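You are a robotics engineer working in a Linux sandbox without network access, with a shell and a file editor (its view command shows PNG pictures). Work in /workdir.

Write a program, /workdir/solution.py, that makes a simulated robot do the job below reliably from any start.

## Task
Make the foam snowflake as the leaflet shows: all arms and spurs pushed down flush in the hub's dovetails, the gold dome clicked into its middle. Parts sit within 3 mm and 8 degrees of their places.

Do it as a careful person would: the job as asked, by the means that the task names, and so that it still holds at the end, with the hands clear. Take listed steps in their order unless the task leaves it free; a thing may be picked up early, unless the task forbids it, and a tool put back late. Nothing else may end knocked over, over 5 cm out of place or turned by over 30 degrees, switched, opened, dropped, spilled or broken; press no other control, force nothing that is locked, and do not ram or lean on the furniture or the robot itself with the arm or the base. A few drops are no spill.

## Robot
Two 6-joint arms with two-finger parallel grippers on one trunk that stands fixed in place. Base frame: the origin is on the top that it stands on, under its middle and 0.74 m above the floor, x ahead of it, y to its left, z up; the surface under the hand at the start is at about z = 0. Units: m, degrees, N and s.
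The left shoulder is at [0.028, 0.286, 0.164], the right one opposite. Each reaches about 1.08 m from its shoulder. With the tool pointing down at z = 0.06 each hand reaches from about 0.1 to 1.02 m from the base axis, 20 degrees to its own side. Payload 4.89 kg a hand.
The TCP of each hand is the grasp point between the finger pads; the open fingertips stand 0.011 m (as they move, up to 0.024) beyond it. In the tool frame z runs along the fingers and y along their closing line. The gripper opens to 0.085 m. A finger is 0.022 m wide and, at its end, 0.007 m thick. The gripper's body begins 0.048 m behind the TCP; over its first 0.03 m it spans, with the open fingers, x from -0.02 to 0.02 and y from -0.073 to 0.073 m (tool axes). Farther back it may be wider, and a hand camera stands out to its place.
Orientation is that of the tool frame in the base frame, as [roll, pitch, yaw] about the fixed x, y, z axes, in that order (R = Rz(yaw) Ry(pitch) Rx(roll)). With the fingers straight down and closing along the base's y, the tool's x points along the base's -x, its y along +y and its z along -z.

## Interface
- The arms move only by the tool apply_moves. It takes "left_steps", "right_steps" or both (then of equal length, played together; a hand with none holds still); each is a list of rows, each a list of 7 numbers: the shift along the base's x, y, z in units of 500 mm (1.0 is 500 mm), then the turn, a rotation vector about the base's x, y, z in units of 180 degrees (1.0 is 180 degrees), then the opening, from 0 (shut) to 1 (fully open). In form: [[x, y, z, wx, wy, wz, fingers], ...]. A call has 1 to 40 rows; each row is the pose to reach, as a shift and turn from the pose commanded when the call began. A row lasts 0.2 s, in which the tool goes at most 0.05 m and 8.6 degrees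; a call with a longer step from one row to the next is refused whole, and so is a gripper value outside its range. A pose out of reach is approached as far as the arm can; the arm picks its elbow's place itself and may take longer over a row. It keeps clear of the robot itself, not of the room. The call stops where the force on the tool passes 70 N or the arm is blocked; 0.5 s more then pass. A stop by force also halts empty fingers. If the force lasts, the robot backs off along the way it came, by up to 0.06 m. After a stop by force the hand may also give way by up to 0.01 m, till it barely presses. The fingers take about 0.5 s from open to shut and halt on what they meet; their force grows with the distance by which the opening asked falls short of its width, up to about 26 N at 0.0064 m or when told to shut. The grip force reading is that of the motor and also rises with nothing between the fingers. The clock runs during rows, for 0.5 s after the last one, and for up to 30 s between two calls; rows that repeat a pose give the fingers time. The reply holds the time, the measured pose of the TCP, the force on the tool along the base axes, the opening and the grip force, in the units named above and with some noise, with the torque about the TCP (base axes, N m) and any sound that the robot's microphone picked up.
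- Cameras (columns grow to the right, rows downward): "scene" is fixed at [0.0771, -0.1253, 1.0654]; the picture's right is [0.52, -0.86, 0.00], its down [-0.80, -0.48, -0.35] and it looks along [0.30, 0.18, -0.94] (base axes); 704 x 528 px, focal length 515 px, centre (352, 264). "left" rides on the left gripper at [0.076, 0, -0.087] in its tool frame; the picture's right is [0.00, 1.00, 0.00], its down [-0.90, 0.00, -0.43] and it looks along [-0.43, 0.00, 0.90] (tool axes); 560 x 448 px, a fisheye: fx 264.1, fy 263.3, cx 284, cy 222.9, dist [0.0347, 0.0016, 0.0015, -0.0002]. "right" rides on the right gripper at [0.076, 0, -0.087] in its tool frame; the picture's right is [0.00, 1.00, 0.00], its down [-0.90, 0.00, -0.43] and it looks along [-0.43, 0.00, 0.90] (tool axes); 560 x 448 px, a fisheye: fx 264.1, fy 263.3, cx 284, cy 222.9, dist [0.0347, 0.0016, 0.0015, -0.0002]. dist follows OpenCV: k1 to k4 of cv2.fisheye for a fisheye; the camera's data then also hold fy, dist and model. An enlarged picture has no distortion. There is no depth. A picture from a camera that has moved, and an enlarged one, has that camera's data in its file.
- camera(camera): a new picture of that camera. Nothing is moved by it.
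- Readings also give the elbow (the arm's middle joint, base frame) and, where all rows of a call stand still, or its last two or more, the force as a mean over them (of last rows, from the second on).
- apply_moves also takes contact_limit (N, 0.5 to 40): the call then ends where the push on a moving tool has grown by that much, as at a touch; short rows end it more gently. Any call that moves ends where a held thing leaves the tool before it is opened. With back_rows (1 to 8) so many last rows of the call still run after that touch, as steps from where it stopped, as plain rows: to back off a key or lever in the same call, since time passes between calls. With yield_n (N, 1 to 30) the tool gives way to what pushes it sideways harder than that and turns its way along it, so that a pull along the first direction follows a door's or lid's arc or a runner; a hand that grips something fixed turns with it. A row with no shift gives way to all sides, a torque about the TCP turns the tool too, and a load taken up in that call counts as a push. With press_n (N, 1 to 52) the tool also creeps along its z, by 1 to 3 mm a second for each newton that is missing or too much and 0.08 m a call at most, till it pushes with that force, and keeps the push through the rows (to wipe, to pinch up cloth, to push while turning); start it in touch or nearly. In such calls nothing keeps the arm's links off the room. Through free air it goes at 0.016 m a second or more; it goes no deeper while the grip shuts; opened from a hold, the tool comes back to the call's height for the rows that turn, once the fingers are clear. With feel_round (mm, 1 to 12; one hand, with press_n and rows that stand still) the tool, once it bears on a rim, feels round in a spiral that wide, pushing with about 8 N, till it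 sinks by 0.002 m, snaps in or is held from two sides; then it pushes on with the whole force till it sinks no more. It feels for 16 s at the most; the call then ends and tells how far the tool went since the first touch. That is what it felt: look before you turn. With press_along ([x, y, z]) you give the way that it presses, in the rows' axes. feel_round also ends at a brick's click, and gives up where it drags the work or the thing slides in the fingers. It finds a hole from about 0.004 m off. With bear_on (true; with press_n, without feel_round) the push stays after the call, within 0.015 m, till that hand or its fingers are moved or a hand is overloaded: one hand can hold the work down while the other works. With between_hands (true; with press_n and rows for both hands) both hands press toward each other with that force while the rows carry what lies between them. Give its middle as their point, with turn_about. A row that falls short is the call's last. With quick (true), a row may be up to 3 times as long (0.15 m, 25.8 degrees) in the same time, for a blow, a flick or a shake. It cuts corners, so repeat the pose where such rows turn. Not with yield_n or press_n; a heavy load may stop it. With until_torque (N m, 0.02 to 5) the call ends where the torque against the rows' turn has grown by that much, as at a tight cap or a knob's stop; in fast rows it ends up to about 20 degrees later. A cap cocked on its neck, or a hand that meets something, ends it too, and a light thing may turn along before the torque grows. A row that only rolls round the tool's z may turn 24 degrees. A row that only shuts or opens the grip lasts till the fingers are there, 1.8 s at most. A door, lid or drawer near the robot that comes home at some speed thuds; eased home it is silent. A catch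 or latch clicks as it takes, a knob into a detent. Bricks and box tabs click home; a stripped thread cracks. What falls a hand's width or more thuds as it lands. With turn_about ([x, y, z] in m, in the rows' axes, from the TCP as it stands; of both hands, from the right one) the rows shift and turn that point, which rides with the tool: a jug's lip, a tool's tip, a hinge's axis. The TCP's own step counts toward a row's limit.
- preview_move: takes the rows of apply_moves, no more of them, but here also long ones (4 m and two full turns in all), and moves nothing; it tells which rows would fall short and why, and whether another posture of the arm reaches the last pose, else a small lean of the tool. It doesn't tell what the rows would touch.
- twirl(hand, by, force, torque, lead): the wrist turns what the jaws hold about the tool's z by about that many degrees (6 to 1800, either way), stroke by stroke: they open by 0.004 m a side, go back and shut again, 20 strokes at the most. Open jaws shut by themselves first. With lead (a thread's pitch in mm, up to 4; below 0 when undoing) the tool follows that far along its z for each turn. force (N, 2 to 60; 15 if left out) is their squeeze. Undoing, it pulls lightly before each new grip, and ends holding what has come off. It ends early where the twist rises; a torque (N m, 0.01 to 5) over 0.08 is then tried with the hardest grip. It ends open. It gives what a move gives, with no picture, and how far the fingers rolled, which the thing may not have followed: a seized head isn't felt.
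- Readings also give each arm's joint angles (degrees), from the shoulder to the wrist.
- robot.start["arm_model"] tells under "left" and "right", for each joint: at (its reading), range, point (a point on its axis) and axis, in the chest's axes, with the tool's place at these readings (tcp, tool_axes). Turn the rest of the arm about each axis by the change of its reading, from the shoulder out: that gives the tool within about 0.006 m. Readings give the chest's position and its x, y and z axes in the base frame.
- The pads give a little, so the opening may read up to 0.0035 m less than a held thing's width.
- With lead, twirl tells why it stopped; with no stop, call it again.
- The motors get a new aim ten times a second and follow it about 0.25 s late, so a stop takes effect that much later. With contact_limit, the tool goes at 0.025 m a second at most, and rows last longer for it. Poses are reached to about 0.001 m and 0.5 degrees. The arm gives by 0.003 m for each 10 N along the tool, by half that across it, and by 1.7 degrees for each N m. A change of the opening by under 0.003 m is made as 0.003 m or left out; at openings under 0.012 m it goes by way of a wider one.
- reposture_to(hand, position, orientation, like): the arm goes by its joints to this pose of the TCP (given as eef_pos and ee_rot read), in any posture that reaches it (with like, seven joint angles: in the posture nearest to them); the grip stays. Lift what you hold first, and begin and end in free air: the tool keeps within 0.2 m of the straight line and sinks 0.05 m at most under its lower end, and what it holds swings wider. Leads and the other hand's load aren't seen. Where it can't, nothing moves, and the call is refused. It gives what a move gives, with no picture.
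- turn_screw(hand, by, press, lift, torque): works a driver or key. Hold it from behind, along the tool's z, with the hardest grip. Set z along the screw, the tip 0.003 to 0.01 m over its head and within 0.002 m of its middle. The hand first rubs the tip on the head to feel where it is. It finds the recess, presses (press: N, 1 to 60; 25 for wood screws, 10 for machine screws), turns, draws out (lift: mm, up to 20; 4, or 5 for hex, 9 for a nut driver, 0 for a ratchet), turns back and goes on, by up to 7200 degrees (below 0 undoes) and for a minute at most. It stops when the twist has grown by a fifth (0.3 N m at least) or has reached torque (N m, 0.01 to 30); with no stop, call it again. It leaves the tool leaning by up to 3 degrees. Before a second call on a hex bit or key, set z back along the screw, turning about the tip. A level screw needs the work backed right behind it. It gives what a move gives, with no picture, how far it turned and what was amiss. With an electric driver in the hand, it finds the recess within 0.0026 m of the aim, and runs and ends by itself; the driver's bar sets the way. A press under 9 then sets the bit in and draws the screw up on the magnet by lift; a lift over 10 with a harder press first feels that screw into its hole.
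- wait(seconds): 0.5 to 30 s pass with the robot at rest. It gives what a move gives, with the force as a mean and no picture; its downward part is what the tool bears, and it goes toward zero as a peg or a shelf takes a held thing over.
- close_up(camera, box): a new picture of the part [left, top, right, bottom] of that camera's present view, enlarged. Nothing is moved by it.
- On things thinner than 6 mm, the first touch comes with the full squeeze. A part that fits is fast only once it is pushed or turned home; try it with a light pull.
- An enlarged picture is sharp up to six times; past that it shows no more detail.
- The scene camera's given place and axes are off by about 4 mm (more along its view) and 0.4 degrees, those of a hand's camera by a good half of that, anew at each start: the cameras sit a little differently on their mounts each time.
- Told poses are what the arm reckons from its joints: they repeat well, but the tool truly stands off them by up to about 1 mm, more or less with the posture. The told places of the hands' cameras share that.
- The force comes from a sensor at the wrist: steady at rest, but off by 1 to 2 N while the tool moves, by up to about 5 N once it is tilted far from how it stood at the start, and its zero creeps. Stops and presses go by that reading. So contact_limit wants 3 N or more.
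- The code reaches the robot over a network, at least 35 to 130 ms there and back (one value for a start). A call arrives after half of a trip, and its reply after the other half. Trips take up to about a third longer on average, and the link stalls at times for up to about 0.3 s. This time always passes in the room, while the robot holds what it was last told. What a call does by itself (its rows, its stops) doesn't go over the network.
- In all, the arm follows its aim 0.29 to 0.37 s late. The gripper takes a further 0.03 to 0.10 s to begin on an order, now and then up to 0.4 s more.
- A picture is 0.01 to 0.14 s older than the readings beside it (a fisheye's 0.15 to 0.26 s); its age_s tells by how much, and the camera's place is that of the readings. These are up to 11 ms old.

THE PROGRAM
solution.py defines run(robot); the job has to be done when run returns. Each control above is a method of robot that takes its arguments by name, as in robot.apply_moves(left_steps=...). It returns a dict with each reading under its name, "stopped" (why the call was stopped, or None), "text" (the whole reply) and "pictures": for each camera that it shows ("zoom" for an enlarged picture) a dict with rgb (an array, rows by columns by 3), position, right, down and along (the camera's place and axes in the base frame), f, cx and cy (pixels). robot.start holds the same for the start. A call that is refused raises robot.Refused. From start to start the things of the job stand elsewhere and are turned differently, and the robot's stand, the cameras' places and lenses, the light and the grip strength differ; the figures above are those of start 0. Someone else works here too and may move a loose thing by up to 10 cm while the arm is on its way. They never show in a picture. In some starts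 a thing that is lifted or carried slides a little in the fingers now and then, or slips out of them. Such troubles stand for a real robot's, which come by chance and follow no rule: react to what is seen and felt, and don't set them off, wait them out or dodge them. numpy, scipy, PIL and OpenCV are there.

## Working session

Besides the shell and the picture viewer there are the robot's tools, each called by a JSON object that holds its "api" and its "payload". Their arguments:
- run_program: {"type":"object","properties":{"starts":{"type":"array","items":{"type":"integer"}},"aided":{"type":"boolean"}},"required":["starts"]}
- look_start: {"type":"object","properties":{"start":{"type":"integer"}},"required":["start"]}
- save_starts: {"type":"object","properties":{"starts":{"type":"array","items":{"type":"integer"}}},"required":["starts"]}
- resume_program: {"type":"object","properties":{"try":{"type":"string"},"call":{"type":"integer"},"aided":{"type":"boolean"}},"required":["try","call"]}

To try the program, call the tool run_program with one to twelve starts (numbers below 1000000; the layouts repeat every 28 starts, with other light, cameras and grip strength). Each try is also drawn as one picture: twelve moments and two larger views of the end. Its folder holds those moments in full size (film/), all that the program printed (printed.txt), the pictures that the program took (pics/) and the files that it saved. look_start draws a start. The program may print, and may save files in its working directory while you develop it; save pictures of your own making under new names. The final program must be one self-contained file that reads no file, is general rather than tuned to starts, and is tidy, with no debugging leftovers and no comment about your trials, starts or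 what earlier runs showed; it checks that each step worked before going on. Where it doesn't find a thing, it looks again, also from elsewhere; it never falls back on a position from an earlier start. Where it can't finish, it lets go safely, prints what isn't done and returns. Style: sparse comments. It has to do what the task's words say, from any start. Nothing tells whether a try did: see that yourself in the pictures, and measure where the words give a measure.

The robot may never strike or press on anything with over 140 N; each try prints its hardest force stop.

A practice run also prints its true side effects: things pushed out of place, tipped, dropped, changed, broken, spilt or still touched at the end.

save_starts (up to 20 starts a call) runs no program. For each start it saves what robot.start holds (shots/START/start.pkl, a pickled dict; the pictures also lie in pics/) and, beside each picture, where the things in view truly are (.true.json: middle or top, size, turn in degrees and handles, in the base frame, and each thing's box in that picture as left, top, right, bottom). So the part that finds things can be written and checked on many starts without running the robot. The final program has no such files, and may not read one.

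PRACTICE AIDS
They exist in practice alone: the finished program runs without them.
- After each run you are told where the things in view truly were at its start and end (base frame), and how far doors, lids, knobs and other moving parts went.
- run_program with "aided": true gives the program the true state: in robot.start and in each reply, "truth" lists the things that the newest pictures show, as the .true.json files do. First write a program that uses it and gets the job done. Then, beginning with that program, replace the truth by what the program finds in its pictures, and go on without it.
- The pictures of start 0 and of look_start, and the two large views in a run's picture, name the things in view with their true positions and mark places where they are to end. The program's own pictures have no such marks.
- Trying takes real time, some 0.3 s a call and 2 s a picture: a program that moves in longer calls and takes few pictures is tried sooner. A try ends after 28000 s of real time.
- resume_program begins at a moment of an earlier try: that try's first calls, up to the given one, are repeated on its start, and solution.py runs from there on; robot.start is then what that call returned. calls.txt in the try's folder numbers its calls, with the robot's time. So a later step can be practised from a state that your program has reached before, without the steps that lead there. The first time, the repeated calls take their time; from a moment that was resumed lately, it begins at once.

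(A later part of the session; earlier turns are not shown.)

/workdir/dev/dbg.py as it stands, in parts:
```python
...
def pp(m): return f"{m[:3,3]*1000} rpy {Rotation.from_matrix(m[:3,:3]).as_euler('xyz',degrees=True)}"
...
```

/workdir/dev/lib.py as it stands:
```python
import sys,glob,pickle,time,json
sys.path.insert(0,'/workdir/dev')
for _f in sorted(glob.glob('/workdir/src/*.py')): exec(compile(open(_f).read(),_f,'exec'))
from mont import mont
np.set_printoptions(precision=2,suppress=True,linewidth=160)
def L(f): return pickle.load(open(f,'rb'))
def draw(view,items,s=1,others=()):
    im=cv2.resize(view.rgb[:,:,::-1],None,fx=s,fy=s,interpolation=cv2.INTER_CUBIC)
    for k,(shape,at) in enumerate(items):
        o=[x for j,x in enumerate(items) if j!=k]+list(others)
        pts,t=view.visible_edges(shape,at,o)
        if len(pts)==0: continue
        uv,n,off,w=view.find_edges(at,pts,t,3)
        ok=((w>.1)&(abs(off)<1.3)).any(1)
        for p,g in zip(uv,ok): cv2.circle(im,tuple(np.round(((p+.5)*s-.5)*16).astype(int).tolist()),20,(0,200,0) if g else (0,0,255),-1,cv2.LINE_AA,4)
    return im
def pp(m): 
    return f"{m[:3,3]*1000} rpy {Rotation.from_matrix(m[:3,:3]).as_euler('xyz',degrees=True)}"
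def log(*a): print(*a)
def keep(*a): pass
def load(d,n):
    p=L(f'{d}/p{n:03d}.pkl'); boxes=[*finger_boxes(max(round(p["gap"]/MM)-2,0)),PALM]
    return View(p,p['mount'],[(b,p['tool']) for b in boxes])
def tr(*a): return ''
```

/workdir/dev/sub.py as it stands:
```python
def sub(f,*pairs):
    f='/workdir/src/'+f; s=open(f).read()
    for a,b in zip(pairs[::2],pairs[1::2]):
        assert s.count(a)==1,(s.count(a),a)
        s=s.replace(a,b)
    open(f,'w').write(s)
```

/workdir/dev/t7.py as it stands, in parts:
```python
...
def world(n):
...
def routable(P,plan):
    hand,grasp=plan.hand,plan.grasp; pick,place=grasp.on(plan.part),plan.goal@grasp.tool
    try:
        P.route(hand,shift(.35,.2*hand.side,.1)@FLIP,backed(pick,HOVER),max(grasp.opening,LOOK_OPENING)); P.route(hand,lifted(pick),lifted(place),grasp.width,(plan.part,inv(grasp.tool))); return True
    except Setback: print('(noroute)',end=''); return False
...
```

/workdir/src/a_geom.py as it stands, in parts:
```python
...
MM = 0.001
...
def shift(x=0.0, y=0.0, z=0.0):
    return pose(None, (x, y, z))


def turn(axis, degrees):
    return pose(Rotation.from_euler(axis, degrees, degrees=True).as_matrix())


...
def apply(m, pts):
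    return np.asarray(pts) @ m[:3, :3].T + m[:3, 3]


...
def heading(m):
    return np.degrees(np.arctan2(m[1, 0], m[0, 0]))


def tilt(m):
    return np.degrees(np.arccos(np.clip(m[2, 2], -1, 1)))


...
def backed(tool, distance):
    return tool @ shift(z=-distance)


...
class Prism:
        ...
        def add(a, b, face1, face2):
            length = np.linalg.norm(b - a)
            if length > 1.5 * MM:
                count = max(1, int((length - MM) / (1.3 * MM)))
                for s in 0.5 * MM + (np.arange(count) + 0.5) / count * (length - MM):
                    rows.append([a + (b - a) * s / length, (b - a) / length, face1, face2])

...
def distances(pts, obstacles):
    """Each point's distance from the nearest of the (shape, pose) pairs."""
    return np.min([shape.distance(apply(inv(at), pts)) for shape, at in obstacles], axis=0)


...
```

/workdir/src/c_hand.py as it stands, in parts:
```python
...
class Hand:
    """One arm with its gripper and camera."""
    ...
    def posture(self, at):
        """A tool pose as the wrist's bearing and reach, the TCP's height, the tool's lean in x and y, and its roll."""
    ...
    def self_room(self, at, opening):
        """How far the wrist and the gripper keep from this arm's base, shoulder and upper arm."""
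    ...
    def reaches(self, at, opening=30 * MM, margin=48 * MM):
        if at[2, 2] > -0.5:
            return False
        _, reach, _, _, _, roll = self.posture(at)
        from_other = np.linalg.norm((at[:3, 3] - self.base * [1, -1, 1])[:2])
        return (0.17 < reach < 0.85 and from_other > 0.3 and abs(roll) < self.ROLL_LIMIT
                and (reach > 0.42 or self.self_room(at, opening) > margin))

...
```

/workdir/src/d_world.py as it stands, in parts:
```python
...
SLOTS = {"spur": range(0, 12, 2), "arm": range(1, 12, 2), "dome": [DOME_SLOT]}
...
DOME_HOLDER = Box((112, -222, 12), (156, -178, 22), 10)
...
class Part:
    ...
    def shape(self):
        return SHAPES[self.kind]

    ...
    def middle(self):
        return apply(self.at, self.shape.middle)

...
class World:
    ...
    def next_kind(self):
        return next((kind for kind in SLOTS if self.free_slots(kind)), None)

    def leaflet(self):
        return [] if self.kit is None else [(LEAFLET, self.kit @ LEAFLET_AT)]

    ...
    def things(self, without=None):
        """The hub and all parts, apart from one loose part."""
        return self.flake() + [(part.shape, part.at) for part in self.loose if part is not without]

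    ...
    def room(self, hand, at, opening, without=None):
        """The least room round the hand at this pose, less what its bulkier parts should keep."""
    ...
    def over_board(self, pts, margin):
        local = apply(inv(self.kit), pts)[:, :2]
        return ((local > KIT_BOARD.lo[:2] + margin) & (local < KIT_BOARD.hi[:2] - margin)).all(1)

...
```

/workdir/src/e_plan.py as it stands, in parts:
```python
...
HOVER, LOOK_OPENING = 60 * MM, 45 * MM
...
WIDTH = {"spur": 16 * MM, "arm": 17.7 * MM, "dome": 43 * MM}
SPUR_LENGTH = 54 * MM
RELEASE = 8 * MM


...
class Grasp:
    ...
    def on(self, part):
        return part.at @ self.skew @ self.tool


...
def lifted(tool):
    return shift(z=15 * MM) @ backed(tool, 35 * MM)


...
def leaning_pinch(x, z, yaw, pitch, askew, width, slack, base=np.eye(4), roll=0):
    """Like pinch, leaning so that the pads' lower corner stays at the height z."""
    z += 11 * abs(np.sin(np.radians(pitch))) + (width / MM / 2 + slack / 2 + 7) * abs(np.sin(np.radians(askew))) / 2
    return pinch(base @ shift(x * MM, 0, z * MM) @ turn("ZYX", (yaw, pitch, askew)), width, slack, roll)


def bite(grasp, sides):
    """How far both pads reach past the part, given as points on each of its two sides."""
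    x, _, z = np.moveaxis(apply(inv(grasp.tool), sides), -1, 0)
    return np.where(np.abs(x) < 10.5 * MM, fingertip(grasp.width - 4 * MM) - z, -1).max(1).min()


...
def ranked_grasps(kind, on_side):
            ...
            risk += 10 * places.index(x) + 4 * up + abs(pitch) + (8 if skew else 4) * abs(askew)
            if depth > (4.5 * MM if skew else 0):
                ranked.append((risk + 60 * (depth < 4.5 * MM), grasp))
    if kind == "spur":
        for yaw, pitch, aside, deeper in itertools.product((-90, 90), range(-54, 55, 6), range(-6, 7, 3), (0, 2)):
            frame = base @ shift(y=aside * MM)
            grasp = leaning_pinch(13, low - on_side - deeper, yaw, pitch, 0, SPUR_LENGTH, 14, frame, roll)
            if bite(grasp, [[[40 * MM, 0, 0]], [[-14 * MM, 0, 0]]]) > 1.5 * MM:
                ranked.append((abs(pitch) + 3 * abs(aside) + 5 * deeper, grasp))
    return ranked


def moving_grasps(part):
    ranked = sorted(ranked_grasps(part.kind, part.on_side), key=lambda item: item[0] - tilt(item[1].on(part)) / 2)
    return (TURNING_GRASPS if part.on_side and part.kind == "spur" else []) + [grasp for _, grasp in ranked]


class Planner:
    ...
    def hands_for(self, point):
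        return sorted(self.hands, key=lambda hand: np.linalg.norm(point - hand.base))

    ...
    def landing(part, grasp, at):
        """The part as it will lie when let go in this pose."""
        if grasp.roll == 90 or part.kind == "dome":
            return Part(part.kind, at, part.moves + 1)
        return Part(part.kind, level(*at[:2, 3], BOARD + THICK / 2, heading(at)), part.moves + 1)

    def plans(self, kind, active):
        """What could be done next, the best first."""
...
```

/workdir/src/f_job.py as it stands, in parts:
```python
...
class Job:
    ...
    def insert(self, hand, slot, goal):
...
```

{"api": "run_program", "payload": {"starts": [291,287], "aided": true}}

```text
start 291: the program ran to its end; ended at 602 s after 427 calls; force stops 0; side effects: none; picture: runs/033_start291/film.png
truly, at the start (base frame, m): snowflake arm middle [0.223, 0.369, 0.022], turned 74.0 degrees; snowflake spur middle [0.264, 0.135, 0.022], turned 158.0 degrees; snowflake arm middle [0.249, -0.416, 0.022], turned 142.0 degrees; snowflake spur middle [0.492, -0.144, 0.022], turned -158.0 degrees; snowflake arm middle [0.362, 0.274, 0.022], turned -61.0 degrees; snowflake spur middle [0.386, 0.109, 0.022], turned 80.0 degrees; snowflake arm middle [0.389, -0.366, 0.022], turned 124.0 degrees; snowflake spur middle [0.29, -0.198, 0.022], turned -161.0 degrees; snowflake arm middle [0.483, 0.318, 0.022], turned 128.0 degrees; snowflake spur middle [0.207, 0.116, 0.01], turned -68.0 degrees; snowflake arm middle [0.502, -0.343, 0.022], turned 101.0 degrees; snowflake spur middle [0.215, 0.026, 0.021], turned 18.0 degrees; centre dome middle [0.511, -0.22, 0.029], turned -90.0 degrees; snowflake leaflet middle [0.636, -0.02, 0.145], turned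 -90.0 degrees; snowflake kit board middle [0.479, -0.02, 0.012], turned -90.0 degrees; snowflake hub middle [0.377, -0.02, 0.022], turned -90.0 degrees
truly, at the end (base frame, m): snowflake arm middle [0.458, -0.066, 0.022], turned -30.0 degrees; snowflake spur middle [0.342, 0.04, 0.022], turned 120.0 degrees; snowflake arm middle [0.377, -0.112, 0.022], turned -90.0 degrees; snowflake spur middle [0.308, -0.02, 0.022], turned -180.0 degrees; snowflake arm middle [0.297, -0.066, 0.022], turned -150.0 degrees; snowflake spur middle [0.412, 0.04, 0.022], turned 60.0 degrees; snowflake arm middle [0.377, 0.073, 0.022], turned 90.0 degrees; snowflake spur middle [0.343, -0.08, 0.022], turned -120.0 degrees; snowflake arm middle [0.457, 0.026, 0.022], turned 30.0 degrees; snowflake spur middle [0.412, -0.08, 0.022], turned -60.0 degrees; snowflake arm middle [0.297, 0.026, 0.022], turned 150.0 degrees; snowflake spur middle [0.447, -0.02, 0.022], turned 0.0 degrees; centre dome middle [0.377, -0.02, 0.038], turned -60.0 degrees
Looking again: the arm is not between the fingers.
The snowflake is complete.

start 287: the program ran to its end; ended at 532 s after 366 calls; force stops 0; side effects: none; picture: runs/033_start287/film.png
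truly, at the start (base frame, m): snowflake arm middle [0.234, 0.362, 0.022], turned -38.0 degrees; snowflake spur middle [0.38, 0.213, 0.022], turned 177.0 degrees; snowflake arm middle [0.313, -0.181, 0.022], turned -109.0 degrees; snowflake spur middle [0.342, 0.009, 0.022], turned 162.0 degrees; snowflake arm middle [0.219, 0.17, 0.022], turned 180.0 degrees; snowflake spur middle [0.376, 0.308, 0.022], turned 102.0 degrees; snowflake arm middle [0.22, -0.008, 0.023], turned 177.0 degrees; snowflake spur middle [0.42, -0.076, 0.022], turned 0.0 degrees; snowflake arm middle [0.409, 0.486, 0.022], turned 76.0 degrees; snowflake spur middle [0.501, 0.302, 0.022], turned -103.0 degrees; snowflake arm middle [0.42, -0.153, 0.022], turned 98.0 degrees; snowflake spur middle [0.241, 0.091, 0.022], turned -174.0 degrees; centre dome middle [0.538, -0.186, 0.028], turned -60.0 degrees; snowflake leaflet middle [0.636, 0.13, 0.145], turned -90.0 degrees; snowflake kit board middle [0.479, 0.13, 0.012], turned -90.0 degrees; snowflake hub middle [0.377, 0.13, 0.022], turned -90.0 degrees
truly, at the end (base frame, m): snowflake arm middle [0.458, 0.084, 0.022], turned -30.0 degrees; snowflake spur middle [0.342, 0.19, 0.022], turned 121.0 degrees; snowflake arm middle [0.377, 0.038, 0.022], turned -90.0 degrees; snowflake spur middle [0.342, 0.07, 0.022], turned -120.0 degrees; snowflake arm middle [0.297, 0.084, 0.022], turned -150.0 degrees; snowflake spur middle [0.412, 0.07, 0.022], turned -60.0 degrees; snowflake arm middle [0.297, 0.176, 0.022], turned 150.0 degrees; snowflake spur middle [0.446, 0.13, 0.022], turned 0.0 degrees; snowflake arm middle [0.457, 0.176, 0.022], turned 30.0 degrees; snowflake spur middle [0.412, 0.19, 0.022], turned 60.0 degrees; snowflake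 arm middle [0.377, 0.222, 0.022], turned 90.0 degrees; snowflake spur middle [0.308, 0.13, 0.022], turned -180.0 degrees; centre dome middle [0.377, 0.13, 0.038], turned -33.0 degrees
The snowflake is complete.
```

```bash
cd /workdir; python dev/sum.py runs/033_*; awk '$1>=100 && $1<=125' runs/033_start291/log.txt | cut -c1-200; n=$(grep -n SETBACK runs/033_start291/log.txt | head -1 | cut -d: -f1); sed -n "$((n-10)),$((n+3))p" runs/033_start291/log.txt | cut -c1-220
```

```text
033_start287 t 532 Fmax 4 load 0.74/0.88 hub 0.80/0.90 again 0.88/0.96
   rS0 lS8 lS6 lS10 rS4 lS2 lA7 lA1 rA5 rA3 rA9 lA> lA11 rD12 * ~snap {felt 0.0}
033_start291 t 602 Fmax 5 load 0.59/0.87 hub 0.81/0.89 again 0.83/0.96
   lS2 lS0 rS4 lS6 lS8 lS> lS10 lA7 
   !!line 283: the arm is not between the fingers
   rA5 rA3 lA7 lA1 lA> lA> lA11 rA> * rA9 * rD12 * ~snap {felt 0.2}
 103    mv l [183.7  27.1  93.2] err [-0.15  0.09  0.03 -0.04  0.    0.19] F [-0.1  0.2  0.9] gap 45.6 
 103    pic 33 l (560, 560)
 103    again spur [-1.4   0.21  0.38] rpy [-0.23  0.7  -0.05] TRUE [215.  26.  21.] yaw 18 tilt 27 seen-true [-1.23 -0.74  0.67] 0.97
 104    mv l [196.7  27.2  66.2] err [-0.12  0.11  0.13 -0.21 -0.02 -0.05] F [-0.6  0.6  0.9] gap 29.6 
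 106    mv l [210.3  26.5  39.9] err [-0.24 -0.38 -0.25 -0.21 -0.02 -0.05] F [-0.6  0.9  0.5] gap 29.6 
 108    mv l [210.3  26.5  39.8] err [-0.2  -0.37 -0.16 -0.21 -0.02 -0.05] F [-0.4  0.3  0.7] gap 9.6 
 109    mv l [194.6  28.   85.6] err [-0.45  0.8   0.25 -0.21 -0.02 -0.05] F [ 0.5 -0.6  0.3] gap 9.6 
 113    mv l [450.9 -19.9  89.5] err [-0.18 -0.16  0.4  -0.02 -0.22  0.16] F [-0.3  0.  -0.3] gap 9.6 
 114    mv l [450.8 -19.9  74. ] err [ 0.   -0.16 -0.1  -0.02 -0.22  0.16] F [-0.3  0.   1.1] gap 9.6 
 114    pic 34 l (560, 560)
 114    load [ 0.02 -0.13 -1.26] rpy [-0.07 -2.55  0.1 ] TRUE [446. -20.  56.] yaw 0 tilt 3 seen-true [-0.24 -0.   -0.47] 0.76
 114    hub [377.25 -20.29  21.69] rpy [-0.15 -0.13  0.04] TRUE [377. -20.  22.] yaw -90 tilt 0 seen-true [ 0.25 -0.29 -0.31] 0.92
 116    mv l [452.1 -20.5  61.9] err [ 0.69 -0.46 -0.32 -0.08 -0.32  0.04] F [-0.5  0.3  0.6] gap 9.6 
 116    pic 35 l (560, 560)
 116    load [ 0.72  0.14 -0.88] rpy [-0.04  0.15 -0.02] TRUE [447. -20.  44.] yaw 0 tilt 0 seen-true [-0.55 -0.47 -0.24] 0.79
 116    hub [377.12 -20.11  21.54] rpy [-0.16 -0.1   0.05] TRUE [377. -20.  22.] yaw -90 tilt 0 seen-true [ 0.12 -0.11 -0.46] 0.92
 116    error [ 0.23 -0.05  0.3  -0.03  0.12 -0.03]
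 119    mv l [452.7 -20.5  52. ] err [-0.29 -0.49 -0.22 -0.05 -0.2   0.07] F [-0.2 -0.2  0.4] gap 9.6 
 121    mv l [452.8 -20.   39.8] err [-0.31  0.05 -1.62 -0.05 -0.    0.07] F [-1.2  0.2  4.8] gap 9.6 
 121    pic 36 l (560, 560)
 121    load [-2.   -0.14  1.1 ] rpy [ 0.02 -0.47 -0.02] TRUE [447. -20.  22.] yaw 0 tilt 0 seen-true [-2.41 -0.13  1.87] 0.59
 121    hub [376.99 -20.23  21.63] rpy [-0.17 -0.12  0.06] TRUE [377. -20.  22.] yaw -90 tilt 0 seen-true [-0.01 -0.23 -0.37] 0.86
 121    in [-0.67  0.07  0.31] rpy [ 0.08 -0.45 -0.1 ]
 123    mv l [452.9 -20.   38.8] err [-0.45  0.05 -0.63 -0.05 -0.    0.07] F [0.  0.2 0.4] gap 23.6 
 124    mv l [453.8 -20.4  73.5] err [ 0.04 -0.38 -0.33 -0.05 -0.    0.07] F [-0.2  0.1 -0.9] gap 23.6 
 269    hub [377.07 -20.51  21.62] rpy [-0.07  0.01  0.01] TRUE [377. -20.  22.] yaw -90 tilt 0 seen-true [ 0.07 -0.51 -0.38] 0.89
 269    seat 10 [-0.49 -0.17  1.13] rpy [-0.61  0.22  0.19] TRUE [412. -80.  22.] yaw -60 tilt 0 seen-true [-0.71  0.02  0.77] 0.90
 269 PLAN left arm [362.22 273.41  22.  ] rpy [  0.     0.   -61.22] slot 7 lean 0 roll 0 w 18 skew 0 
 273    mv l [354.3 286.5  99.2] err [-0.71 -0.64  0.37 -0.    0.2   0.18] F [0.5 0.8 0.2] gap 45.6 
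 273    pic 59 l (560, 560)
 273    again arm [-0.74  0.43 -0.2 ] rpy [-0.11  0.06 -0.04] TRUE [362. 274.  22.] yaw -61 tilt 0 seen-true [ 0.22  0.25 -0.24] 0.96
 274    mv l [354.3 288.5  69.5] err [ 0.17 -0.09  0.07  0.1   0.2   0.14] F [-0.2  0.5  0.5] gap 31.6 
 276    mv l [354.5 288.4  39.3] err [-0.02  0.04  0.27 -0.    0.2   0.14] F [-0.4  0.2  0.6] gap 31.6 
 278    mv l [354.5 288.4  39.3] err [-0.02  0.04  0.27 -0.    0.2   0.14] F [-0.3 -0.3  0.4] gap 0.0 
 280    mv l [354.5 288.4  39.3] err [-0.02  0.04  0.27 -0.    0.2   0.14] F [-0.1  0.1  0.4] gap 32.0 
 280 SETBACK the arm is not between the fingers
 281    mv l [354.5 288.3  85.2] err [ 0.07 -0.05 -0.2   0.    0.    0.  ] F [ 0.7  0.1 -0.4] gap 32.0 
 286    mv l [427.1 -20.5 249.8] err [-0.03  0.01  0.2  -0.3   0.1   0.  ] F [-0.4  0.2 -0.2] gap 85.2 
 286    pic 60 l (448, 560)
```

```bash
cd /workdir; awk '$1>=280 && $1<=560' runs/033_start291/log.txt | grep -E "PLAN|identify|again|SETBACK|stopped|preview|note" | cut -c1-230
```

```text
 280 SETBACK the arm is not between the fingers
 290 identify arm [435.72 253.94  28.  ] 0.98 [435.78 255.98  22.  ] rpy [  0.     0.   -63.65]TRUE [436. 257.  22.] yaw -64 tilt 0 seen-true [-0.22 -1.02  0.  ]
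 290 identify arm [482.3  320.72  28.  ] 0.93 [482.48 317.29  22.  ] rpy [  0.    0.  127.7]TRUE [483. 318.  22.] yaw 128 tilt 0 seen-true [-0.52 -0.71  0.  ]
 290 identify arm [224.39 367.95  28.  ] 0.85 [221.96 360.68  33.64] rpy [ 3.36 -7.06 75.41]TRUE [223. 369.  22.] yaw 74 tilt 0 seen-true [-1.04 -8.32 11.64]
 290 identify dome [ 505.98 -221.46   28.  ] 0.88 [ 512.98 -221.55   30.  ] rpy [ 0.    0.   -0.01]TRUE [ 511. -220.   29.] yaw -90 tilt 0 seen-true [ 1.98 -1.55 -1.  ]
 307 identify arm [ 244.44 -409.08   28.  ] 0.83 [ 249.11 -412.85   22.  ] rpy [  0.     0.   142.25]TRUE [ 249. -416.   22.] yaw 142 tilt 0 seen-true [0.11 3.15 0.  ]
 307 identify arm [ 385.86 -360.27   28.  ] 0.95 [ 388.37 -363.66   22.  ] rpy [  0.     0.   124.09]TRUE [ 389. -366.   22.] yaw 124 tilt 0 seen-true [-0.63  2.34  0.  ]
 307 identify arm [ 499.63 -336.85   28.  ] 0.89 [ 501.55 -340.28   22.  ] rpy [  0.     0.   100.67]TRUE [ 502. -343.   22.] yaw 101 tilt 0 seen-true [-0.45  2.72  0.  ]
 307 PLAN right arm [ 501.55 -340.28   22.  ] rpy [  0.     0.   100.67] slot 5 lean 0 roll 0 w 18 skew 0 
 314    again arm [-2.3  -1.03 -0.05] rpy [ 0.26 -0.04  0.07] TRUE [ 502. -343.   22.] yaw 101 tilt 0 seen-true [ 0.94  0.65 -0.03] 0.91
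 337 PLAN right arm [ 388.37 -363.66   22.  ] rpy [  0.     0.   124.09] slot 3 lean 0 roll 0 w 18 skew 0 
 341    again arm [-2.41  0.09 -0.09] rpy [0.16 0.04 0.02] TRUE [ 389. -366.   22.] yaw 124 tilt 0 seen-true [ 0.64  0.28 -0.11] 0.92
 370 PLAN left arm [435.78 255.98  22.  ] rpy [  0.     0.   -63.65] slot 7 lean 0 roll 0 w 18 skew 0 
 374    again arm [-0.48  0.64 -0.48] rpy [-0.09  0.04 -0.02] TRUE [436. 257.  22.] yaw -64 tilt 0 seen-true [ 0.13 -0.32 -0.5 ] 0.95
 397 PLAN left arm [482.48 317.29  22.  ] rpy [  0.    0.  127.7] slot 1 lean 0 roll 0 w 18 skew 0 
 407    again arm [ 0.76 -0.86 -0.27] rpy [-0.22  0.09  0.06] TRUE [483. 318.  22.] yaw 128 tilt 0 seen-true [-0.34  0.39 -0.33] 0.95
 430 PLAN left arm [221.96 360.68  33.64] rpy [ 3.36 -7.06 75.41] slot None lean 13 roll 0 w 18 skew 0 [294.5  278.53  22.  ] rpy [  0.   0. 120.]
 434    again arm [ 6.57  1.62 -8.44] rpy [-3.78  6.91 -2.23] TRUE [223. 369.  22.] yaw 74 tilt 0 seen-true [-0.03 -0.53 -0.23] 0.89
 434 PLAN left arm [222.98 368.3   22.  ] rpy [ 0.   0.  73.6] slot None lean 48 roll 0 w 18 skew 0 [327.65 331.73  22.  ] rpy [  0.   0. 150.]
 443    again arm [-0.02 -0.27 -0.22] rpy [0.03 0.08 0.14] TRUE [223. 369.  22.] yaw 74 tilt 0 seen-true [ 0.15 -0.77 -0.27] 0.84
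 462 PLAN left arm [296.47 349.73  22.  ] rpy [  0.   0. 150.] slot 11 lean 0 roll 0 w 18 skew 0 
 473    again arm [ 1.19  0.66 -0.29] rpy [-0.23  0.04 -0.14] TRUE [296. 350.  22.] yaw 150 tilt 0 seen-true [-0.84 -0.17 -0.32] 0.96
 506 PLAN right arm [ 249.11 -412.85   22.  ] rpy [  0.     0.   142.25] slot None lean 12 roll 0 w 18 skew 0 [ 333.09 -390.27   22.  ] rpy [  0.   0. 180.]
 510    again arm [-1.88  2.12  0.09] rpy [-0.24 -0.19 -0.28] TRUE [ 249. -416.   22.] yaw 142 tilt 0 seen-true [0.4  0.46 0.2 ] 0.93
 522    mv r [ 328.  -390.4   41.7] err [ 0.05 -0.13 -0.2   0.2  -0.3   0.  ] F [ 0.1 -0.3  0.8] gap 10.8 stopped in row 14 (right hand): the force on the tool changed by as much as was asked; the
 527 PLAN right arm [ 297.09 -390.27   22.  ] rpy [  0.   0. 180.] slot 9 lean 0 roll 0 w 18 skew 0 
 534    again arm [-0.14 -0.04  0.08] rpy [0.22 0.08 0.11] TRUE [ 296. -391.   22.] yaw -180 tilt 0 seen-true [1.23 0.7  0.03] 0.97
 553    mv r [377.  -95.2  39.1] err [ 0.27 -0.17 -0.61 -0.01  0.01  0.01] F [ 0.5 -0.2  0.5] gap 10.4 stopped in row 8 (right hand): the force on the tool changed by as much as was asked; the 
 558 PLAN right dome [ 512.98 -221.55   30.  ] rpy [ 0.    0.   -0.01] slot 12 lean 0 roll 0 w 43 skew 0 
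```

```bash
cd /workdir; cat dev/t7.py; ls shots | tr '\n' ' '; ls dev
```

```text
from lib import *
# offline planning over all layouts from the true places
def truth(n):
    T={}
    for cam in('scene','left','right'):
        for t in json.load(open(f'shots/{n}/pics/000_{cam}.true.json'))['things']: T[(t['name'],tuple(t['centre']))]=t
    return list(T.values())
def world(n):
    W=World(); T=truth(n)
    for t in T:
        if t['name']=='snowflake hub': W.hub=shift(*t['centre']); W.kit=shift(*t['centre'][:2])
    for t in T:
        k=t['name'].split()[-1]
        if k=='dome': W.loose.append(Part(k,shift(*t['centre'])@shift(z=-.006)))
        if k in('arm','spur'):
            R=turn('z',t['yaw'])
            if t['tilt']>60: R=R@turn('x',90)
            elif t['tilt']>0:
                a=np.radians(t['tilt']); y=np.radians(t['yaw']); 
                R=turn('y',-t['tilt'])@turn('z',np.degrees(np.arctan2(np.sin(y)*np.cos(a),np.cos(y))))
            at=shift(*t['centre'])@R@shift(*-SHAPES[k].middle)
            at=shift(z=-W.height_over_ground(SHAPES[k],at))@at
            W.loose.append(Part(k,at))
    return W
def routable(P,plan):
    hand,grasp=plan.hand,plan.grasp; pick,place=grasp.on(plan.part),plan.goal@grasp.tool
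    try:
        P.route(hand,shift(.35,.2*hand.side,.1)@FLIP,backed(pick,HOVER),max(grasp.opening,LOOK_OPENING)); P.route(hand,lifted(pick),lifted(place),grasp.width,(plan.part,inv(grasp.tool))); return True
    except Setback: print('(noroute)',end=''); return False
if __name__=='__main__':
  for n in map(int,sys.argv[1:]) if sys.argv[1:] else range(28):
    W=world(n); H=[Hand(None,s,{s+"_ee_rot":[180,0,180],s+"_eef_pos":[.4,0,.3]}) for s in('left','right')]; P=Planner(W,H); act=H[1]; out=[]; t0=time.time()
    for i in range(30):
        k=W.next_kind()
        if k is None: break
        p=next(filter(lambda p:routable(P,p),P.plans(k,act)),None)
        if p is None: out.append(f'STUCK {k} '+str([(q.middle.round(3).tolist(),round(tilt(q.at))) for q in W.loose if q.kind==k])); break
        act=p.hand; W.loose.remove(p.part)
        if p.slot is None:
            W.loose.append(P.landing(p.part,p.grasp,p.goal)); out.append(f'[{act.name[0]} {p.part.kind} {p.part.middle[:2].round(2)} t{tilt(p.part.at):.0f} lean{180-tilt(p.grasp.on(p.part)):.0f} roll{p.grasp.roll} w{p.grasp.width*1000:.0f} sk{gap_between(np.eye(4),p.grasp.skew)[1]:.0f}]')
        else: W.seated.add(p.slot); out.append(act.name[0])
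    print(n,len(truth(n)),'%.1fs'%(time.time()-t0),''.join(out))
0 1 10 11 12 13 14 15 16 17 18 19 2 20 21 22 23 24 25 26 27 3 4 5 6 7 8 9 base.py
build.py
dbg.py
drop.py
dropdome.py
drops.py
e10.py
e11.py
e13.py
exp.py
final_024.py
final_032.py
ids.py
lib.py
mont.py
rect.py
sub.py
sum.py
t1.py
t10.py
t11.py
t12.py
t13.py
t14.py
t15.py
t16.py
t17.py
t18.py
t19.py
t2.py
t3.py
t4.py
t5.py
t6.py
t7.py
t8.py
t9.py
x_reach.py
```

```bash
cd /workdir; cat > dev/t20.py <<'E'
from t7 import *
Ws=[world(n) for n in range(28)]
print([tuple((W.hub[:2,3]*1000).round().astype(int).tolist()) for W in Ws])
im=np.full((1200,800,3),255,np.uint8)
px=lambda p:np.int32(np.c_[p[:,0]*1000+50,600-p[:,1]*1000])
for W in Ws:
    for p in W.loose:
        c={'arm':(0,0,0),'spur':(255,0,0),'dome':(0,160,255)}[p.kind]
        pts=apply(p.at,p.shape.hull)
        cv2.polylines(im,[cv2.convexHull(px(pts))],True,c,1,cv2.LINE_AA)
for s in(-1,1): cv2.circle(im,(110,600-420*s),60,(0,0,255),2)
cv2.imwrite('/tmp/m.png',im)
for k in('arm','spur','dome'):
    M=np.array([p.middle for W in Ws for p in W.loose if p.kind==k]); print(k,M.min(0),M.max(0))
    d=np.sort(np.minimum(np.linalg.norm(M[:,:2]-[.06,.42],axis=1),np.linalg.norm(M[:,:2]-[.06,-.42],axis=1))); print((d[:10]*1000).round())
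E
python dev/t20.py
```

```text
[(377, -20), (377, 80), (377, 80), (377, -20), (377, 30), (377, -20), (377, 80), (377, 130), (377, 80), (377, -20), (327, 80), (377, -20), (327, -20), (377, 30), (377, -20), (377, 30), (377, 30), (377, -20), (377, -20), (377, -20), (327, -20), (377, -20), (377, -20), (327, -20), (377, -20), (327, 130), (377, -20), (377, 80)]
arm [ 0.12 -0.42  0.01] [0.51 0.49 0.02]
[148. 150. 153. 157. 165. 170. 171. 175. 178. 179.]
spur [ 0.13 -0.4   0.01] [0.51 0.47 0.02]
[117. 132. 135. 155. 162. 165. 167. 173. 178. 187.]
dome [ 0.43 -0.37  0.03] [ 0.59 -0.12  0.03]
[371. 424. 448. 453. 459. 474. 476. 485. 486. 487.]
```

View /tmp/m.png

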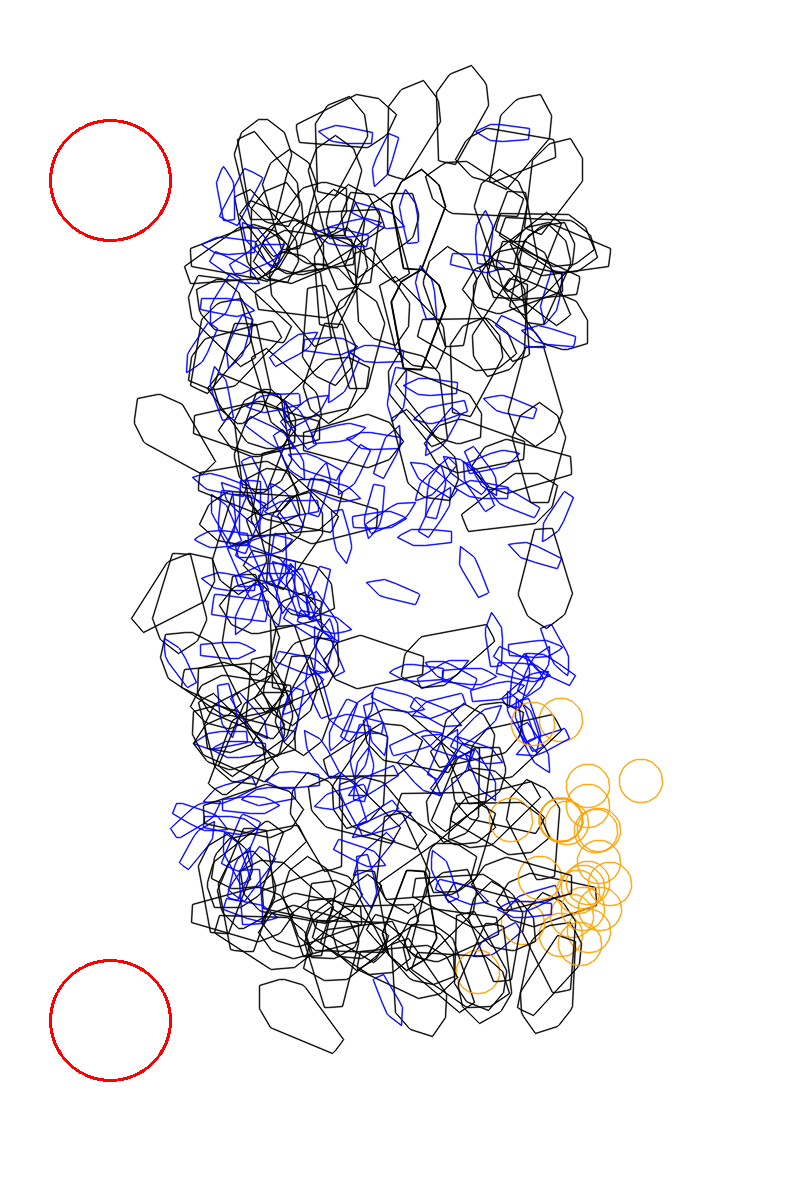

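```bash
cd /workdir; cat > dev/t21.py <<'E'
from t7 import *
Ws=[world(n) for n in range(28)]
POOL={k:[(W.hub[:3,3],p) for W in Ws for p in W.loose if p.kind==k] for k in SLOTS}
def synth(seed):
    rng=np.random.default_rng(seed); B=Ws[rng.integers(28)]
    W=World(); W.hub=B.hub.copy(); W.kit=B.kit.copy()
    for k in ['dome']+['arm']*6+['spur']*6:
        while True:
            h,p=POOL[k][rng.integers(len(POOL[k]))]
            at=shift(*(W.hub[:3,3]-h))@p.at
            if k!='dome':
                at=shift(0,rng.uniform(-.02,.02))@at
                m=apply(at,p.shape.middle)
                if tilt(at)<1 and m[0]-W.hub[0,3]>-.1: at=shift(*m)@turn('z',rng.uniform(0,360))@shift(*-m)@at
                elif tilt(at)>60 or m[2]<.012:
                    at=shift(*m)@turn('z',rng.uniform(0,360))@shift(*-m)@at
                    if W.over_board(apply(at,p.shape.hull),-.002).any(): continue
            pts=apply(at,p.shape.hull); m=apply(at,p.shape.middle)
            if min(np.linalg.norm(m[:2]-[.06,.42*s]) for s in(-1,1))<.115: continue
            if distances(pts,W.things()+W.leaflet()).min()>.012 and (k=='dome' or distances(pts,[(DOME_HOLDER,W.kit)]).min()>.005): break
        W.loose.append(Part(k,at))
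    return W
if __name__=='__main__':
  for n in range(int(sys.argv[1]),int(sys.argv[2])):
    W=synth(n); H=[Hand(None,s,{s+"_ee_rot":[180,0,180],s+"_eef_pos":[.4,0,.3]}) for s in('left','right')]; P=Planner(W,H); act=H[1]; out=[]; t0=time.time()
    for i in range(40):
        k=W.next_kind()
        if k is None: break
        p=next(filter(lambda p:routable(P,p),P.plans(k,act)),None)
        if p is None: out.append(f'STUCK {k} '+str([(q.middle.round(3).tolist(),round(heading(q.at)),round(tilt(q.at))) for q in W.loose if q.kind==k])); break
        act=p.hand; W.loose.remove(p.part)
        if p.slot is None:
            W.loose.append(P.landing(p.part,p.grasp,p.goal)); out.append('>')
        else: W.seated.add(p.slot); out.append(act.name[0])
    else: out.append('LOOP')
    print(n,W.hub[:2,3],'%.1fs'%(time.time()-t0),''.join(out),flush=True)
E
export OMP_NUM_THREADS=1 OPENBLAS_NUM_THREADS=1; (timeout 560 python dev/t21.py 0 150 > /tmp/a.txt &  timeout 560 python dev/t21.py 150 300 > /tmp/b.txt; wait); cat /tmp/a.txt /tmp/b.txt | wc -l; grep -h -E "STUCK|LOOP" /tmp/a.txt /tmp/b.txt | sed 's/(noroute)//g' | cut -c1-200
```

```text
300
2 [ 0.33 -0.02] 5.6s rrrr>>r>llr>l>l>lSTUCK arm [([0.143, -0.314, 0.018], -1, 9)]
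21 [0.38 0.08] 1.8s llllrrrrrl>lSTUCK arm [([0.186, 0.43, 0.018], 20, 9)]
38 [0.38 0.08] 1.7s rrrlllllr>l>lSTUCK arm [([0.186, 0.438, 0.018], 20, 9)]
111 [0.38 0.03] 2.1s rrrrr>lllrr>rSTUCK arm [([0.186, 0.382, 0.018], 20, 9)]
128 [ 0.38 -0.02] 2.9s rllll>lrrll>rSTUCK arm [([0.186, 0.361, 0.018], 20, 9)]
132 [ 0.33 -0.02] 1.9s rrlrl>>lllrrrSTUCK arm [([0.167, 0.361, 0.022], -65, 0)]
165 [0.38 0.03] 2.5s llrrr>rrrll>rSTUCK arm [([0.186, 0.41, 0.018], 20, 9)]
275 [0.38 0.08] 4.2s rlll>rSTUCK spur [([0.186, 0.411, 0.01], -85, 0)]
```

```bash
cd /workdir; cat > dev/t22.py <<'E'
from t21 import *
def hands(): return [Hand(None,s,{s+"_ee_rot":[180,0,180],s+"_eef_pos":[.4,0,.3]}) for s in('left','right')]
def why(P,h,part,g):
    tool=g.on(part); wide=max(g.opening,LOOK_OPENING)
    for nm,at in(('tool',tool),('hover',backed(tool,HOVER)),('lift',lifted(tool))):
        if not h.reaches(at,wide):
            if at[2,2]>-.5: return 'lean'
            po=h.posture(at)
            return nm+(':reach' if not .17<po[1]<.85 else ':roll' if abs(po[5])>h.ROLL_LIMIT else ':self%d'%(h.self_room(at,wide)*1000//10*10))
    if P.world.room(h,tool,g.width,part)<=.0015: return 'room-shut'
    if not all(P.world.room(h,backed(tool,b),g.opening)>.0015 for b in(0,.012,.025,HOVER)): return 'room-open'
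    return 'ok'
if __name__=='__main__':
  for n in map(int,sys.argv[1:]):
    W=synth(n); H=hands(); P=Planner(W,H)
    part=min(W.loose,key=lambda p:min(np.linalg.norm(p.middle-h.base) for h in H)); h=P.hands_for(part.middle)[0]
    print(n,part.kind,pp(part.at),Counter(why(P,h,part,g) for g in moving_grasps(part)).most_common())
E
python dev/t22.py 2 21 38 111 132 165 275
```

```text
2 arm [ 107.45 -312.94   12.09] rpy [ 0.16 -9.   -1.  ] [('tool:reach', 1402), ('tool:roll', 229), ('tool:self10', 171), ('tool:self-20', 137), ('tool:self-10', 135), ('tool:self20', 133), ('tool:self-50', 126), ('tool:self0', 119), ('tool:self-30', 116), ('tool:self30', 100), ('tool:self-40', 82), ('lean', 72), ('tool:self-60', 59), ('tool:self-70', 36), ('tool:self40', 32), ('tool:self-100', 30), ('room-open', 19), ('tool:self-90', 16), ('tool:self-80', 10)]
21 arm [152.54 417.71  12.41] rpy [-3.07 -8.47 20.  ] [('tool:reach', 2000), ('tool:roll', 151), ('tool:self20', 110), ('tool:self30', 100), ('tool:self0', 96), ('tool:self-10', 95), ('tool:self10', 88), ('tool:self-20', 78), ('tool:self-30', 69), ('tool:self-40', 59), ('tool:self40', 52), ('lean', 48), ('tool:self-50', 30), ('room-open', 11), ('tool:self-70', 10), ('tool:self-60', 10), ('tool:self-90', 6), ('room-shut', 4), ('tool:self-80', 4), ('tool:self-100', 2), ('hover:roll', 1)]
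38 arm [152.54 425.64  12.41] rpy [-3.07 -8.47 20.  ] [('tool:reach', 1998), ('tool:roll', 132), ('tool:self30', 118), ('tool:self20', 117), ('tool:self-10', 93), ('tool:self0', 93), ('tool:self10', 85), ('tool:self-20', 83), ('tool:self-30', 76), ('tool:self40', 67), ('tool:self-40', 51), ('lean', 48), ('tool:self-50', 18), ('tool:self-80', 14), ('room-open', 11), ('room-shut', 7), ('tool:self-60', 6), ('hover:roll', 5), ('tool:self-70', 2)]
111 arm [152.54 369.7   12.41] rpy [-3.07 -8.47 20.  ] [('tool:reach', 1750), ('tool:roll', 234), ('tool:self-20', 135), ('tool:self-10', 129), ('tool:self-40', 120), ('tool:self0', 108), ('tool:self-50', 99), ('tool:self-30', 98), ('tool:self10', 88), ('tool:self20', 48), ('lean', 48), ('tool:self30', 43), ('tool:self-60', 33), ('tool:self-70', 30), ('tool:self40', 24), ('room-open', 11), ('tool:self-90', 10), ('tool:self-100', 8), ('tool:self-80', 6), ('hover:roll', 2)]
132 arm [151.79 393.26  22.  ] rpy [  0.   0. -65.] [('tool:reach', 1650), ('tool:self20', 296), ('tool:self10', 249), ('tool:self30', 194), ('tool:self0', 133), ('tool:self-10', 105), ('tool:roll', 77), ('tool:self-50', 71), ('tool:self-20', 67), ('tool:self-40', 60), ('tool:self-30', 48), ('tool:self40', 37), ('tool:self-60', 31), ('room-open', 3), ('room-shut', 3)]
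165 arm [152.54 398.13  12.41] rpy [-3.07 -8.47 20.  ] [('tool:reach', 1930), ('tool:roll', 190), ('tool:self-20', 113), ('tool:self-10', 92), ('tool:self0', 89), ('tool:self-30', 86), ('tool:self20', 85), ('tool:self10', 79), ('tool:self-40', 74), ('tool:self30', 64), ('tool:self-50', 61), ('lean', 48), ('tool:self40', 35), ('tool:self-70', 32), ('tool:self-60', 17), ('room-open', 10), ('tool:self-100', 6), ('tool:self-80', 6), ('tool:self-90', 6), ('hover:roll', 1)]
275 arm [155.82 397.5   10.  ] rpy [  0.    0.  -66.8] [('tool:reach', 1578), ('tool:self20', 269), ('tool:self30', 260), ('tool:self10', 147), ('tool:self0', 133), ('tool:self-50', 104), ('tool:self-20', 96), ('tool:self-10', 90), ('tool:roll', 89), ('tool:self-30', 84), ('tool:self-40', 77), ('tool:self40', 66), ('room-shut', 19), ('tool:self-60', 9), ('tool:self-70', 2), ('hover:roll', 1)]
```

```bash
cd /workdir; cat dev/sub.py; cp -r src /tmp/src_032; python - <<'E'
import sys; sys.path.insert(0,'dev')
from sub import sub
sub('e_plan.py','''SPUR_LENGTH = 54 * MM
''','''SPUR_LENGTH = 54 * MM
TWIG_SPANS = {50.75: 53.7 * MM, 69.3: 39.4 * MM}  # by their place along an arm, in mm
''',
'''                ranked.append((abs(pitch) + 3 * abs(aside) + 5 * deeper, grasp))
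''','''                ranked.append((abs(pitch) + 3 * abs(aside) + 5 * deeper, grasp))
    if kind == "arm" and not on_side:
        for (x, span), yaw, pitch, askew in itertools.product(TWIG_SPANS.items(), yaws, range(-54, 55, 6), (0, -8, 8)):
            for aside in (0, -4, 4):
                grasp = leaning_pinch(x + aside, low, yaw, pitch, askew, span, 12)
                if bite(grasp, [[[x * MM, side * span / 2, z * MM] for z in range(11)] for side in (-1, 1)]) > 4.5 * MM:
                    ranked.append((40 + abs(pitch) + 4 * abs(askew) + 3 * abs(aside), grasp))
''')
E
for n in 2 21 38 111 128 132 165 275; do python dev/t21.py $n $((n+1)) | sed 's/(noroute)//g'; done
```

```text
def sub(f,*pairs):
    f='/workdir/src/'+f; s=open(f).read()
    for a,b in zip(pairs[::2],pairs[1::2]):
        assert s.count(a)==1,(s.count(a),a)
        s=s.replace(a,b)
    open(f,'w').write(s)
2 [ 0.33 -0.02] 6.7s rrrr>>r>llr>r>l>l>lr
21 [0.38 0.08] 2.4s llllrrrrrl>l>lr
38 [0.38 0.08] 2.3s rrrlllllr>l>l>lr
111 [0.38 0.03] 2.4s rrrrr>lllrr>r>lr
128 [ 0.38 -0.02] 2.3s rllll>lrrll>l>rr
132 [ 0.33 -0.02] 2.6s rrlrl>>lllrrr>lr
165 [0.38 0.03] 2.7s llrrr>rrrll>l>rr
275 [0.38 0.08] 5.0s rlll>r>>llllrrrr
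```

```bash
cd /workdir; cat > dev/twig.py <<'E'
_fit0, _mg0 = Planner.fittings, moving_grasps
_cnt = {}
def _fit(self, hand, part):
    if part.kind == "arm" and part.moves == 0: return iter(())
    return _fit0(self, hand, part)
Planner.fittings = _fit
def moving_grasps(part):
    gs = _mg0(part)
    if part.kind != "arm" or part.moves or part.on_side: return gs
    k = _cnt.setdefault(id(part), len(_cnt))
    want = list(TWIG_SPANS.values())[k % 2]; lean = (45, 45, 30, 30, 52, 10)[k % 6]
    return sorted([g for g in gs if g.width > .03], key=lambda g: (g.width != want) * 30 + abs(180 - tilt(g.on(part)) - lean) // 5 * 5)
E
python dev/build.py dev/twig.py; cat dev/build.py; grep -n -E "PLAN" runs/033_start287/log.txt | sed -n 6,8p | cut -c1-80; awk '$2>215 && $2<250' runs/033_start287/calls.txt | tr '\n' ';'
```

```text
1688 lines
import sys,glob,re
final='final' in sys.argv
extra=[a for a in sys.argv[1:] if a.endswith('.py')]
src=''.join(open(f).read() for f in sorted(glob.glob('/workdir/src/*.py')))
if final:
    src=''.join(l for l in src.splitlines(True) if not l.rstrip().endswith('#D'))
else:
    src+='\n'+open('/workdir/dev/dbg.py').read()+''.join('\n'+open(f).read() for f in extra)
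open('/workdir/solution.py','w').write(src)
compile(src,'solution.py','exec'); print(len(src.splitlines()),'lines')
239: 236 PLAN left spur [498.01 302.22  22.  ] rpy [   0.      0.   -103.36] slo
269: 267 PLAN left arm [217.66 171.48  22.45] rpy [ -0.13  14.41 179.54] slot 7 
300: 298 PLAN left arm [407.91 485.52  22.  ] rpy [ 0.    0.   76.27] slot 1 lea
150 216.2 s apply_moves;151 217.6 s apply_moves;152 217.6 s close_up;153 219.0 s apply_moves;154 219.1 s close_up;155 222.1 s apply_moves;156 224.4 s apply_moves;157 224.5 s close_up;158 226.3 s apply_moves;159 227.6 s apply_moves;160 229.3 s apply_moves;161 229.4 s close_up;162 236.4 s apply_moves;163 236.6 s preview_move;164 240.6 s apply_moves;165 240.6 s close_up;166 242.3 s apply_moves;167 244.6 s apply_moves;168 246.3 s apply_moves;169 246.4 s preview_move;170 247.7 s apply_moves;
```

{"api": "run_program", "payload": {"starts": [312,313], "aided": true}}

```text
start 312: the program ran to its end; ended at 833 s after 775 calls; force stops 0; side effects: none; picture: runs/034_start312/film.png
truly, at the start (base frame, m): snowflake arm middle [0.255, 0.351, 0.022], turned 172.0 degrees; snowflake spur middle [0.281, 0.254, 0.022], turned -2.0 degrees; snowflake arm middle [0.241, 0.017, 0.022], turned -30.0 degrees; snowflake spur middle [0.394, -0.072, 0.022], turned 25.0 degrees; snowflake arm middle [0.51, 0.349, 0.022], turned 173.0 degrees; snowflake spur middle [0.434, 0.363, 0.022], turned 87.0 degrees; snowflake arm middle [0.198, -0.279, 0.016], turned -98.0 degrees; snowflake spur middle [0.322, -0.256, 0.022], turned -133.0 degrees; snowflake arm middle [0.424, 0.153, 0.022], turned 176.0 degrees; snowflake spur middle [0.27, 0.111, 0.022], turned 76.0 degrees; snowflake arm middle [0.398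, -0.333, 0.022], turned -172.0 degrees; snowflake spur middle [0.291, -0.126, 0.022], turned -114.0 degrees; centre dome middle [0.549, -0.262, 0.028], turned 30.0 degrees; snowflake leaflet middle [0.636, 0.03, 0.145], turned -90.0 degrees; snowflake kit board middle [0.479, 0.03, 0.012], turned -90.0 degrees; snowflake hub middle [0.377, 0.03, 0.022], turned -90.0 degrees
truly, at the end (base frame, m): snowflake arm middle [0.377, 0.122, 0.022], turned 90.0 degrees; snowflake spur middle [0.447, 0.03, 0.022], turned 0.0 degrees; snowflake arm middle [0.297, -0.016, 0.022], turned -150.0 degrees; snowflake spur middle [0.412, 0.091, 0.022], turned 60.0 degrees; snowflake arm middle [0.457, -0.016, 0.022], turned -30.0 degrees; snowflake spur middle [0.412, -0.03, 0.022], turned -60.0 degrees; snowflake arm middle [0.297, 0.076, 0.022], turned 150.0 degrees; snowflake spur middle [0.308, 0.03, 0.022], turned -179.0 degrees; snowflake arm middle [0.458, 0.076, 0.022], turned 30.0 degrees; snowflake spur middle [0.343, 0.091, 0.022], turned 120.0 degrees; snowflake arm middle [0.377, -0.062, 0.022], turned -90.0 degrees; snowflake spur middle [0.343, -0.029, 0.022], turned -120.0 degrees; centre dome middle [0.377, 0.03, 0.038], turned 60.0 degrees
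Looking again: no arm is to be had.
Looking again: no arm is to be had.
The snowflake is complete.

start 313: the program ran to its end; ended at 640 s after 427 calls; force stops 0; side effects: none; picture: runs/034_start313/film.png
truly, at the start (base frame, m): snowflake arm middle [0.491, 0.333, 0.022], turned 62.0 degrees; snowflake spur middle [0.242, 0.019, 0.022], turned 135.0 degrees; snowflake arm middle [0.193, -0.314, 0.018], turned -1.0 degrees; snowflake spur middle [0.218, -0.195, 0.022], turned -173.0 degrees; snowflake arm middle [0.214, 0.158, 0.021], turned -95.0 degrees; snowflake spur middle [0.463, 0.099, 0.022], turned 154.0 degrees; snowflake arm middle [0.366, -0.389, 0.022], turned -71.0 degrees; snowflake spur middle [0.486, -0.07, 0.022], turned 59.0 degrees; snowflake arm middle [0.37, 0.203, 0.022], turned 113.0 degrees; snowflake spur middle [0.374, 0.063, 0.022], turned 180.0 degrees; snowflake arm middle [0.498, -0.367, 0.022], turned 63.0 degrees; snowflake spur middle [0.487, -0.149, 0.022], turned -60.0 degrees; centre dome middle [0.511, -0.22, 0.029], turned -90.0 degrees; snowflake leaflet middle [0.636, -0.02, 0.145], turned -90.0 degrees; snowflake kit board middle [0.479, -0.02, 0.012], turned -90.0 degrees; snowflake hub middle [0.377, -0.02, 0.022], turned -90.0 degrees
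truly, at the end (base frame, m): snowflake arm middle [0.457, -0.066, 0.022], turned -30.0 degrees; snowflake spur middle [0.446, -0.02, 0.022], turned 0.0 degrees; snowflake arm middle [0.297, 0.026, 0.022], turned 150.0 degrees; snowflake spur middle [0.342, 0.04, 0.022], turned 120.0 degrees; snowflake arm middle [0.377, -0.112, 0.022], turned -90.0 degrees; snowflake spur middle [0.342, -0.08, 0.022], turned -120.0 degrees; snowflake arm middle [0.377, 0.073, 0.022], turned 90.0 degrees; snowflake spur middle [0.412, 0.04, 0.022], turned 60.0 degrees; snowflake arm middle [0.298, -0.066, 0.022], turned -150.0 degrees; snowflake spur middle [0.308, -0.02, 0.022], turned -180.0 degrees; snowflake arm middle [0.458, 0.027, 0.022], turned 30.0 degrees; snowflake spur middle [0.412, -0.08, 0.022], turned -60.0 degrees; centre dome middle [0.377, -0.02, 0.038], turned -60.0 degrees
The snowflake is complete.
```

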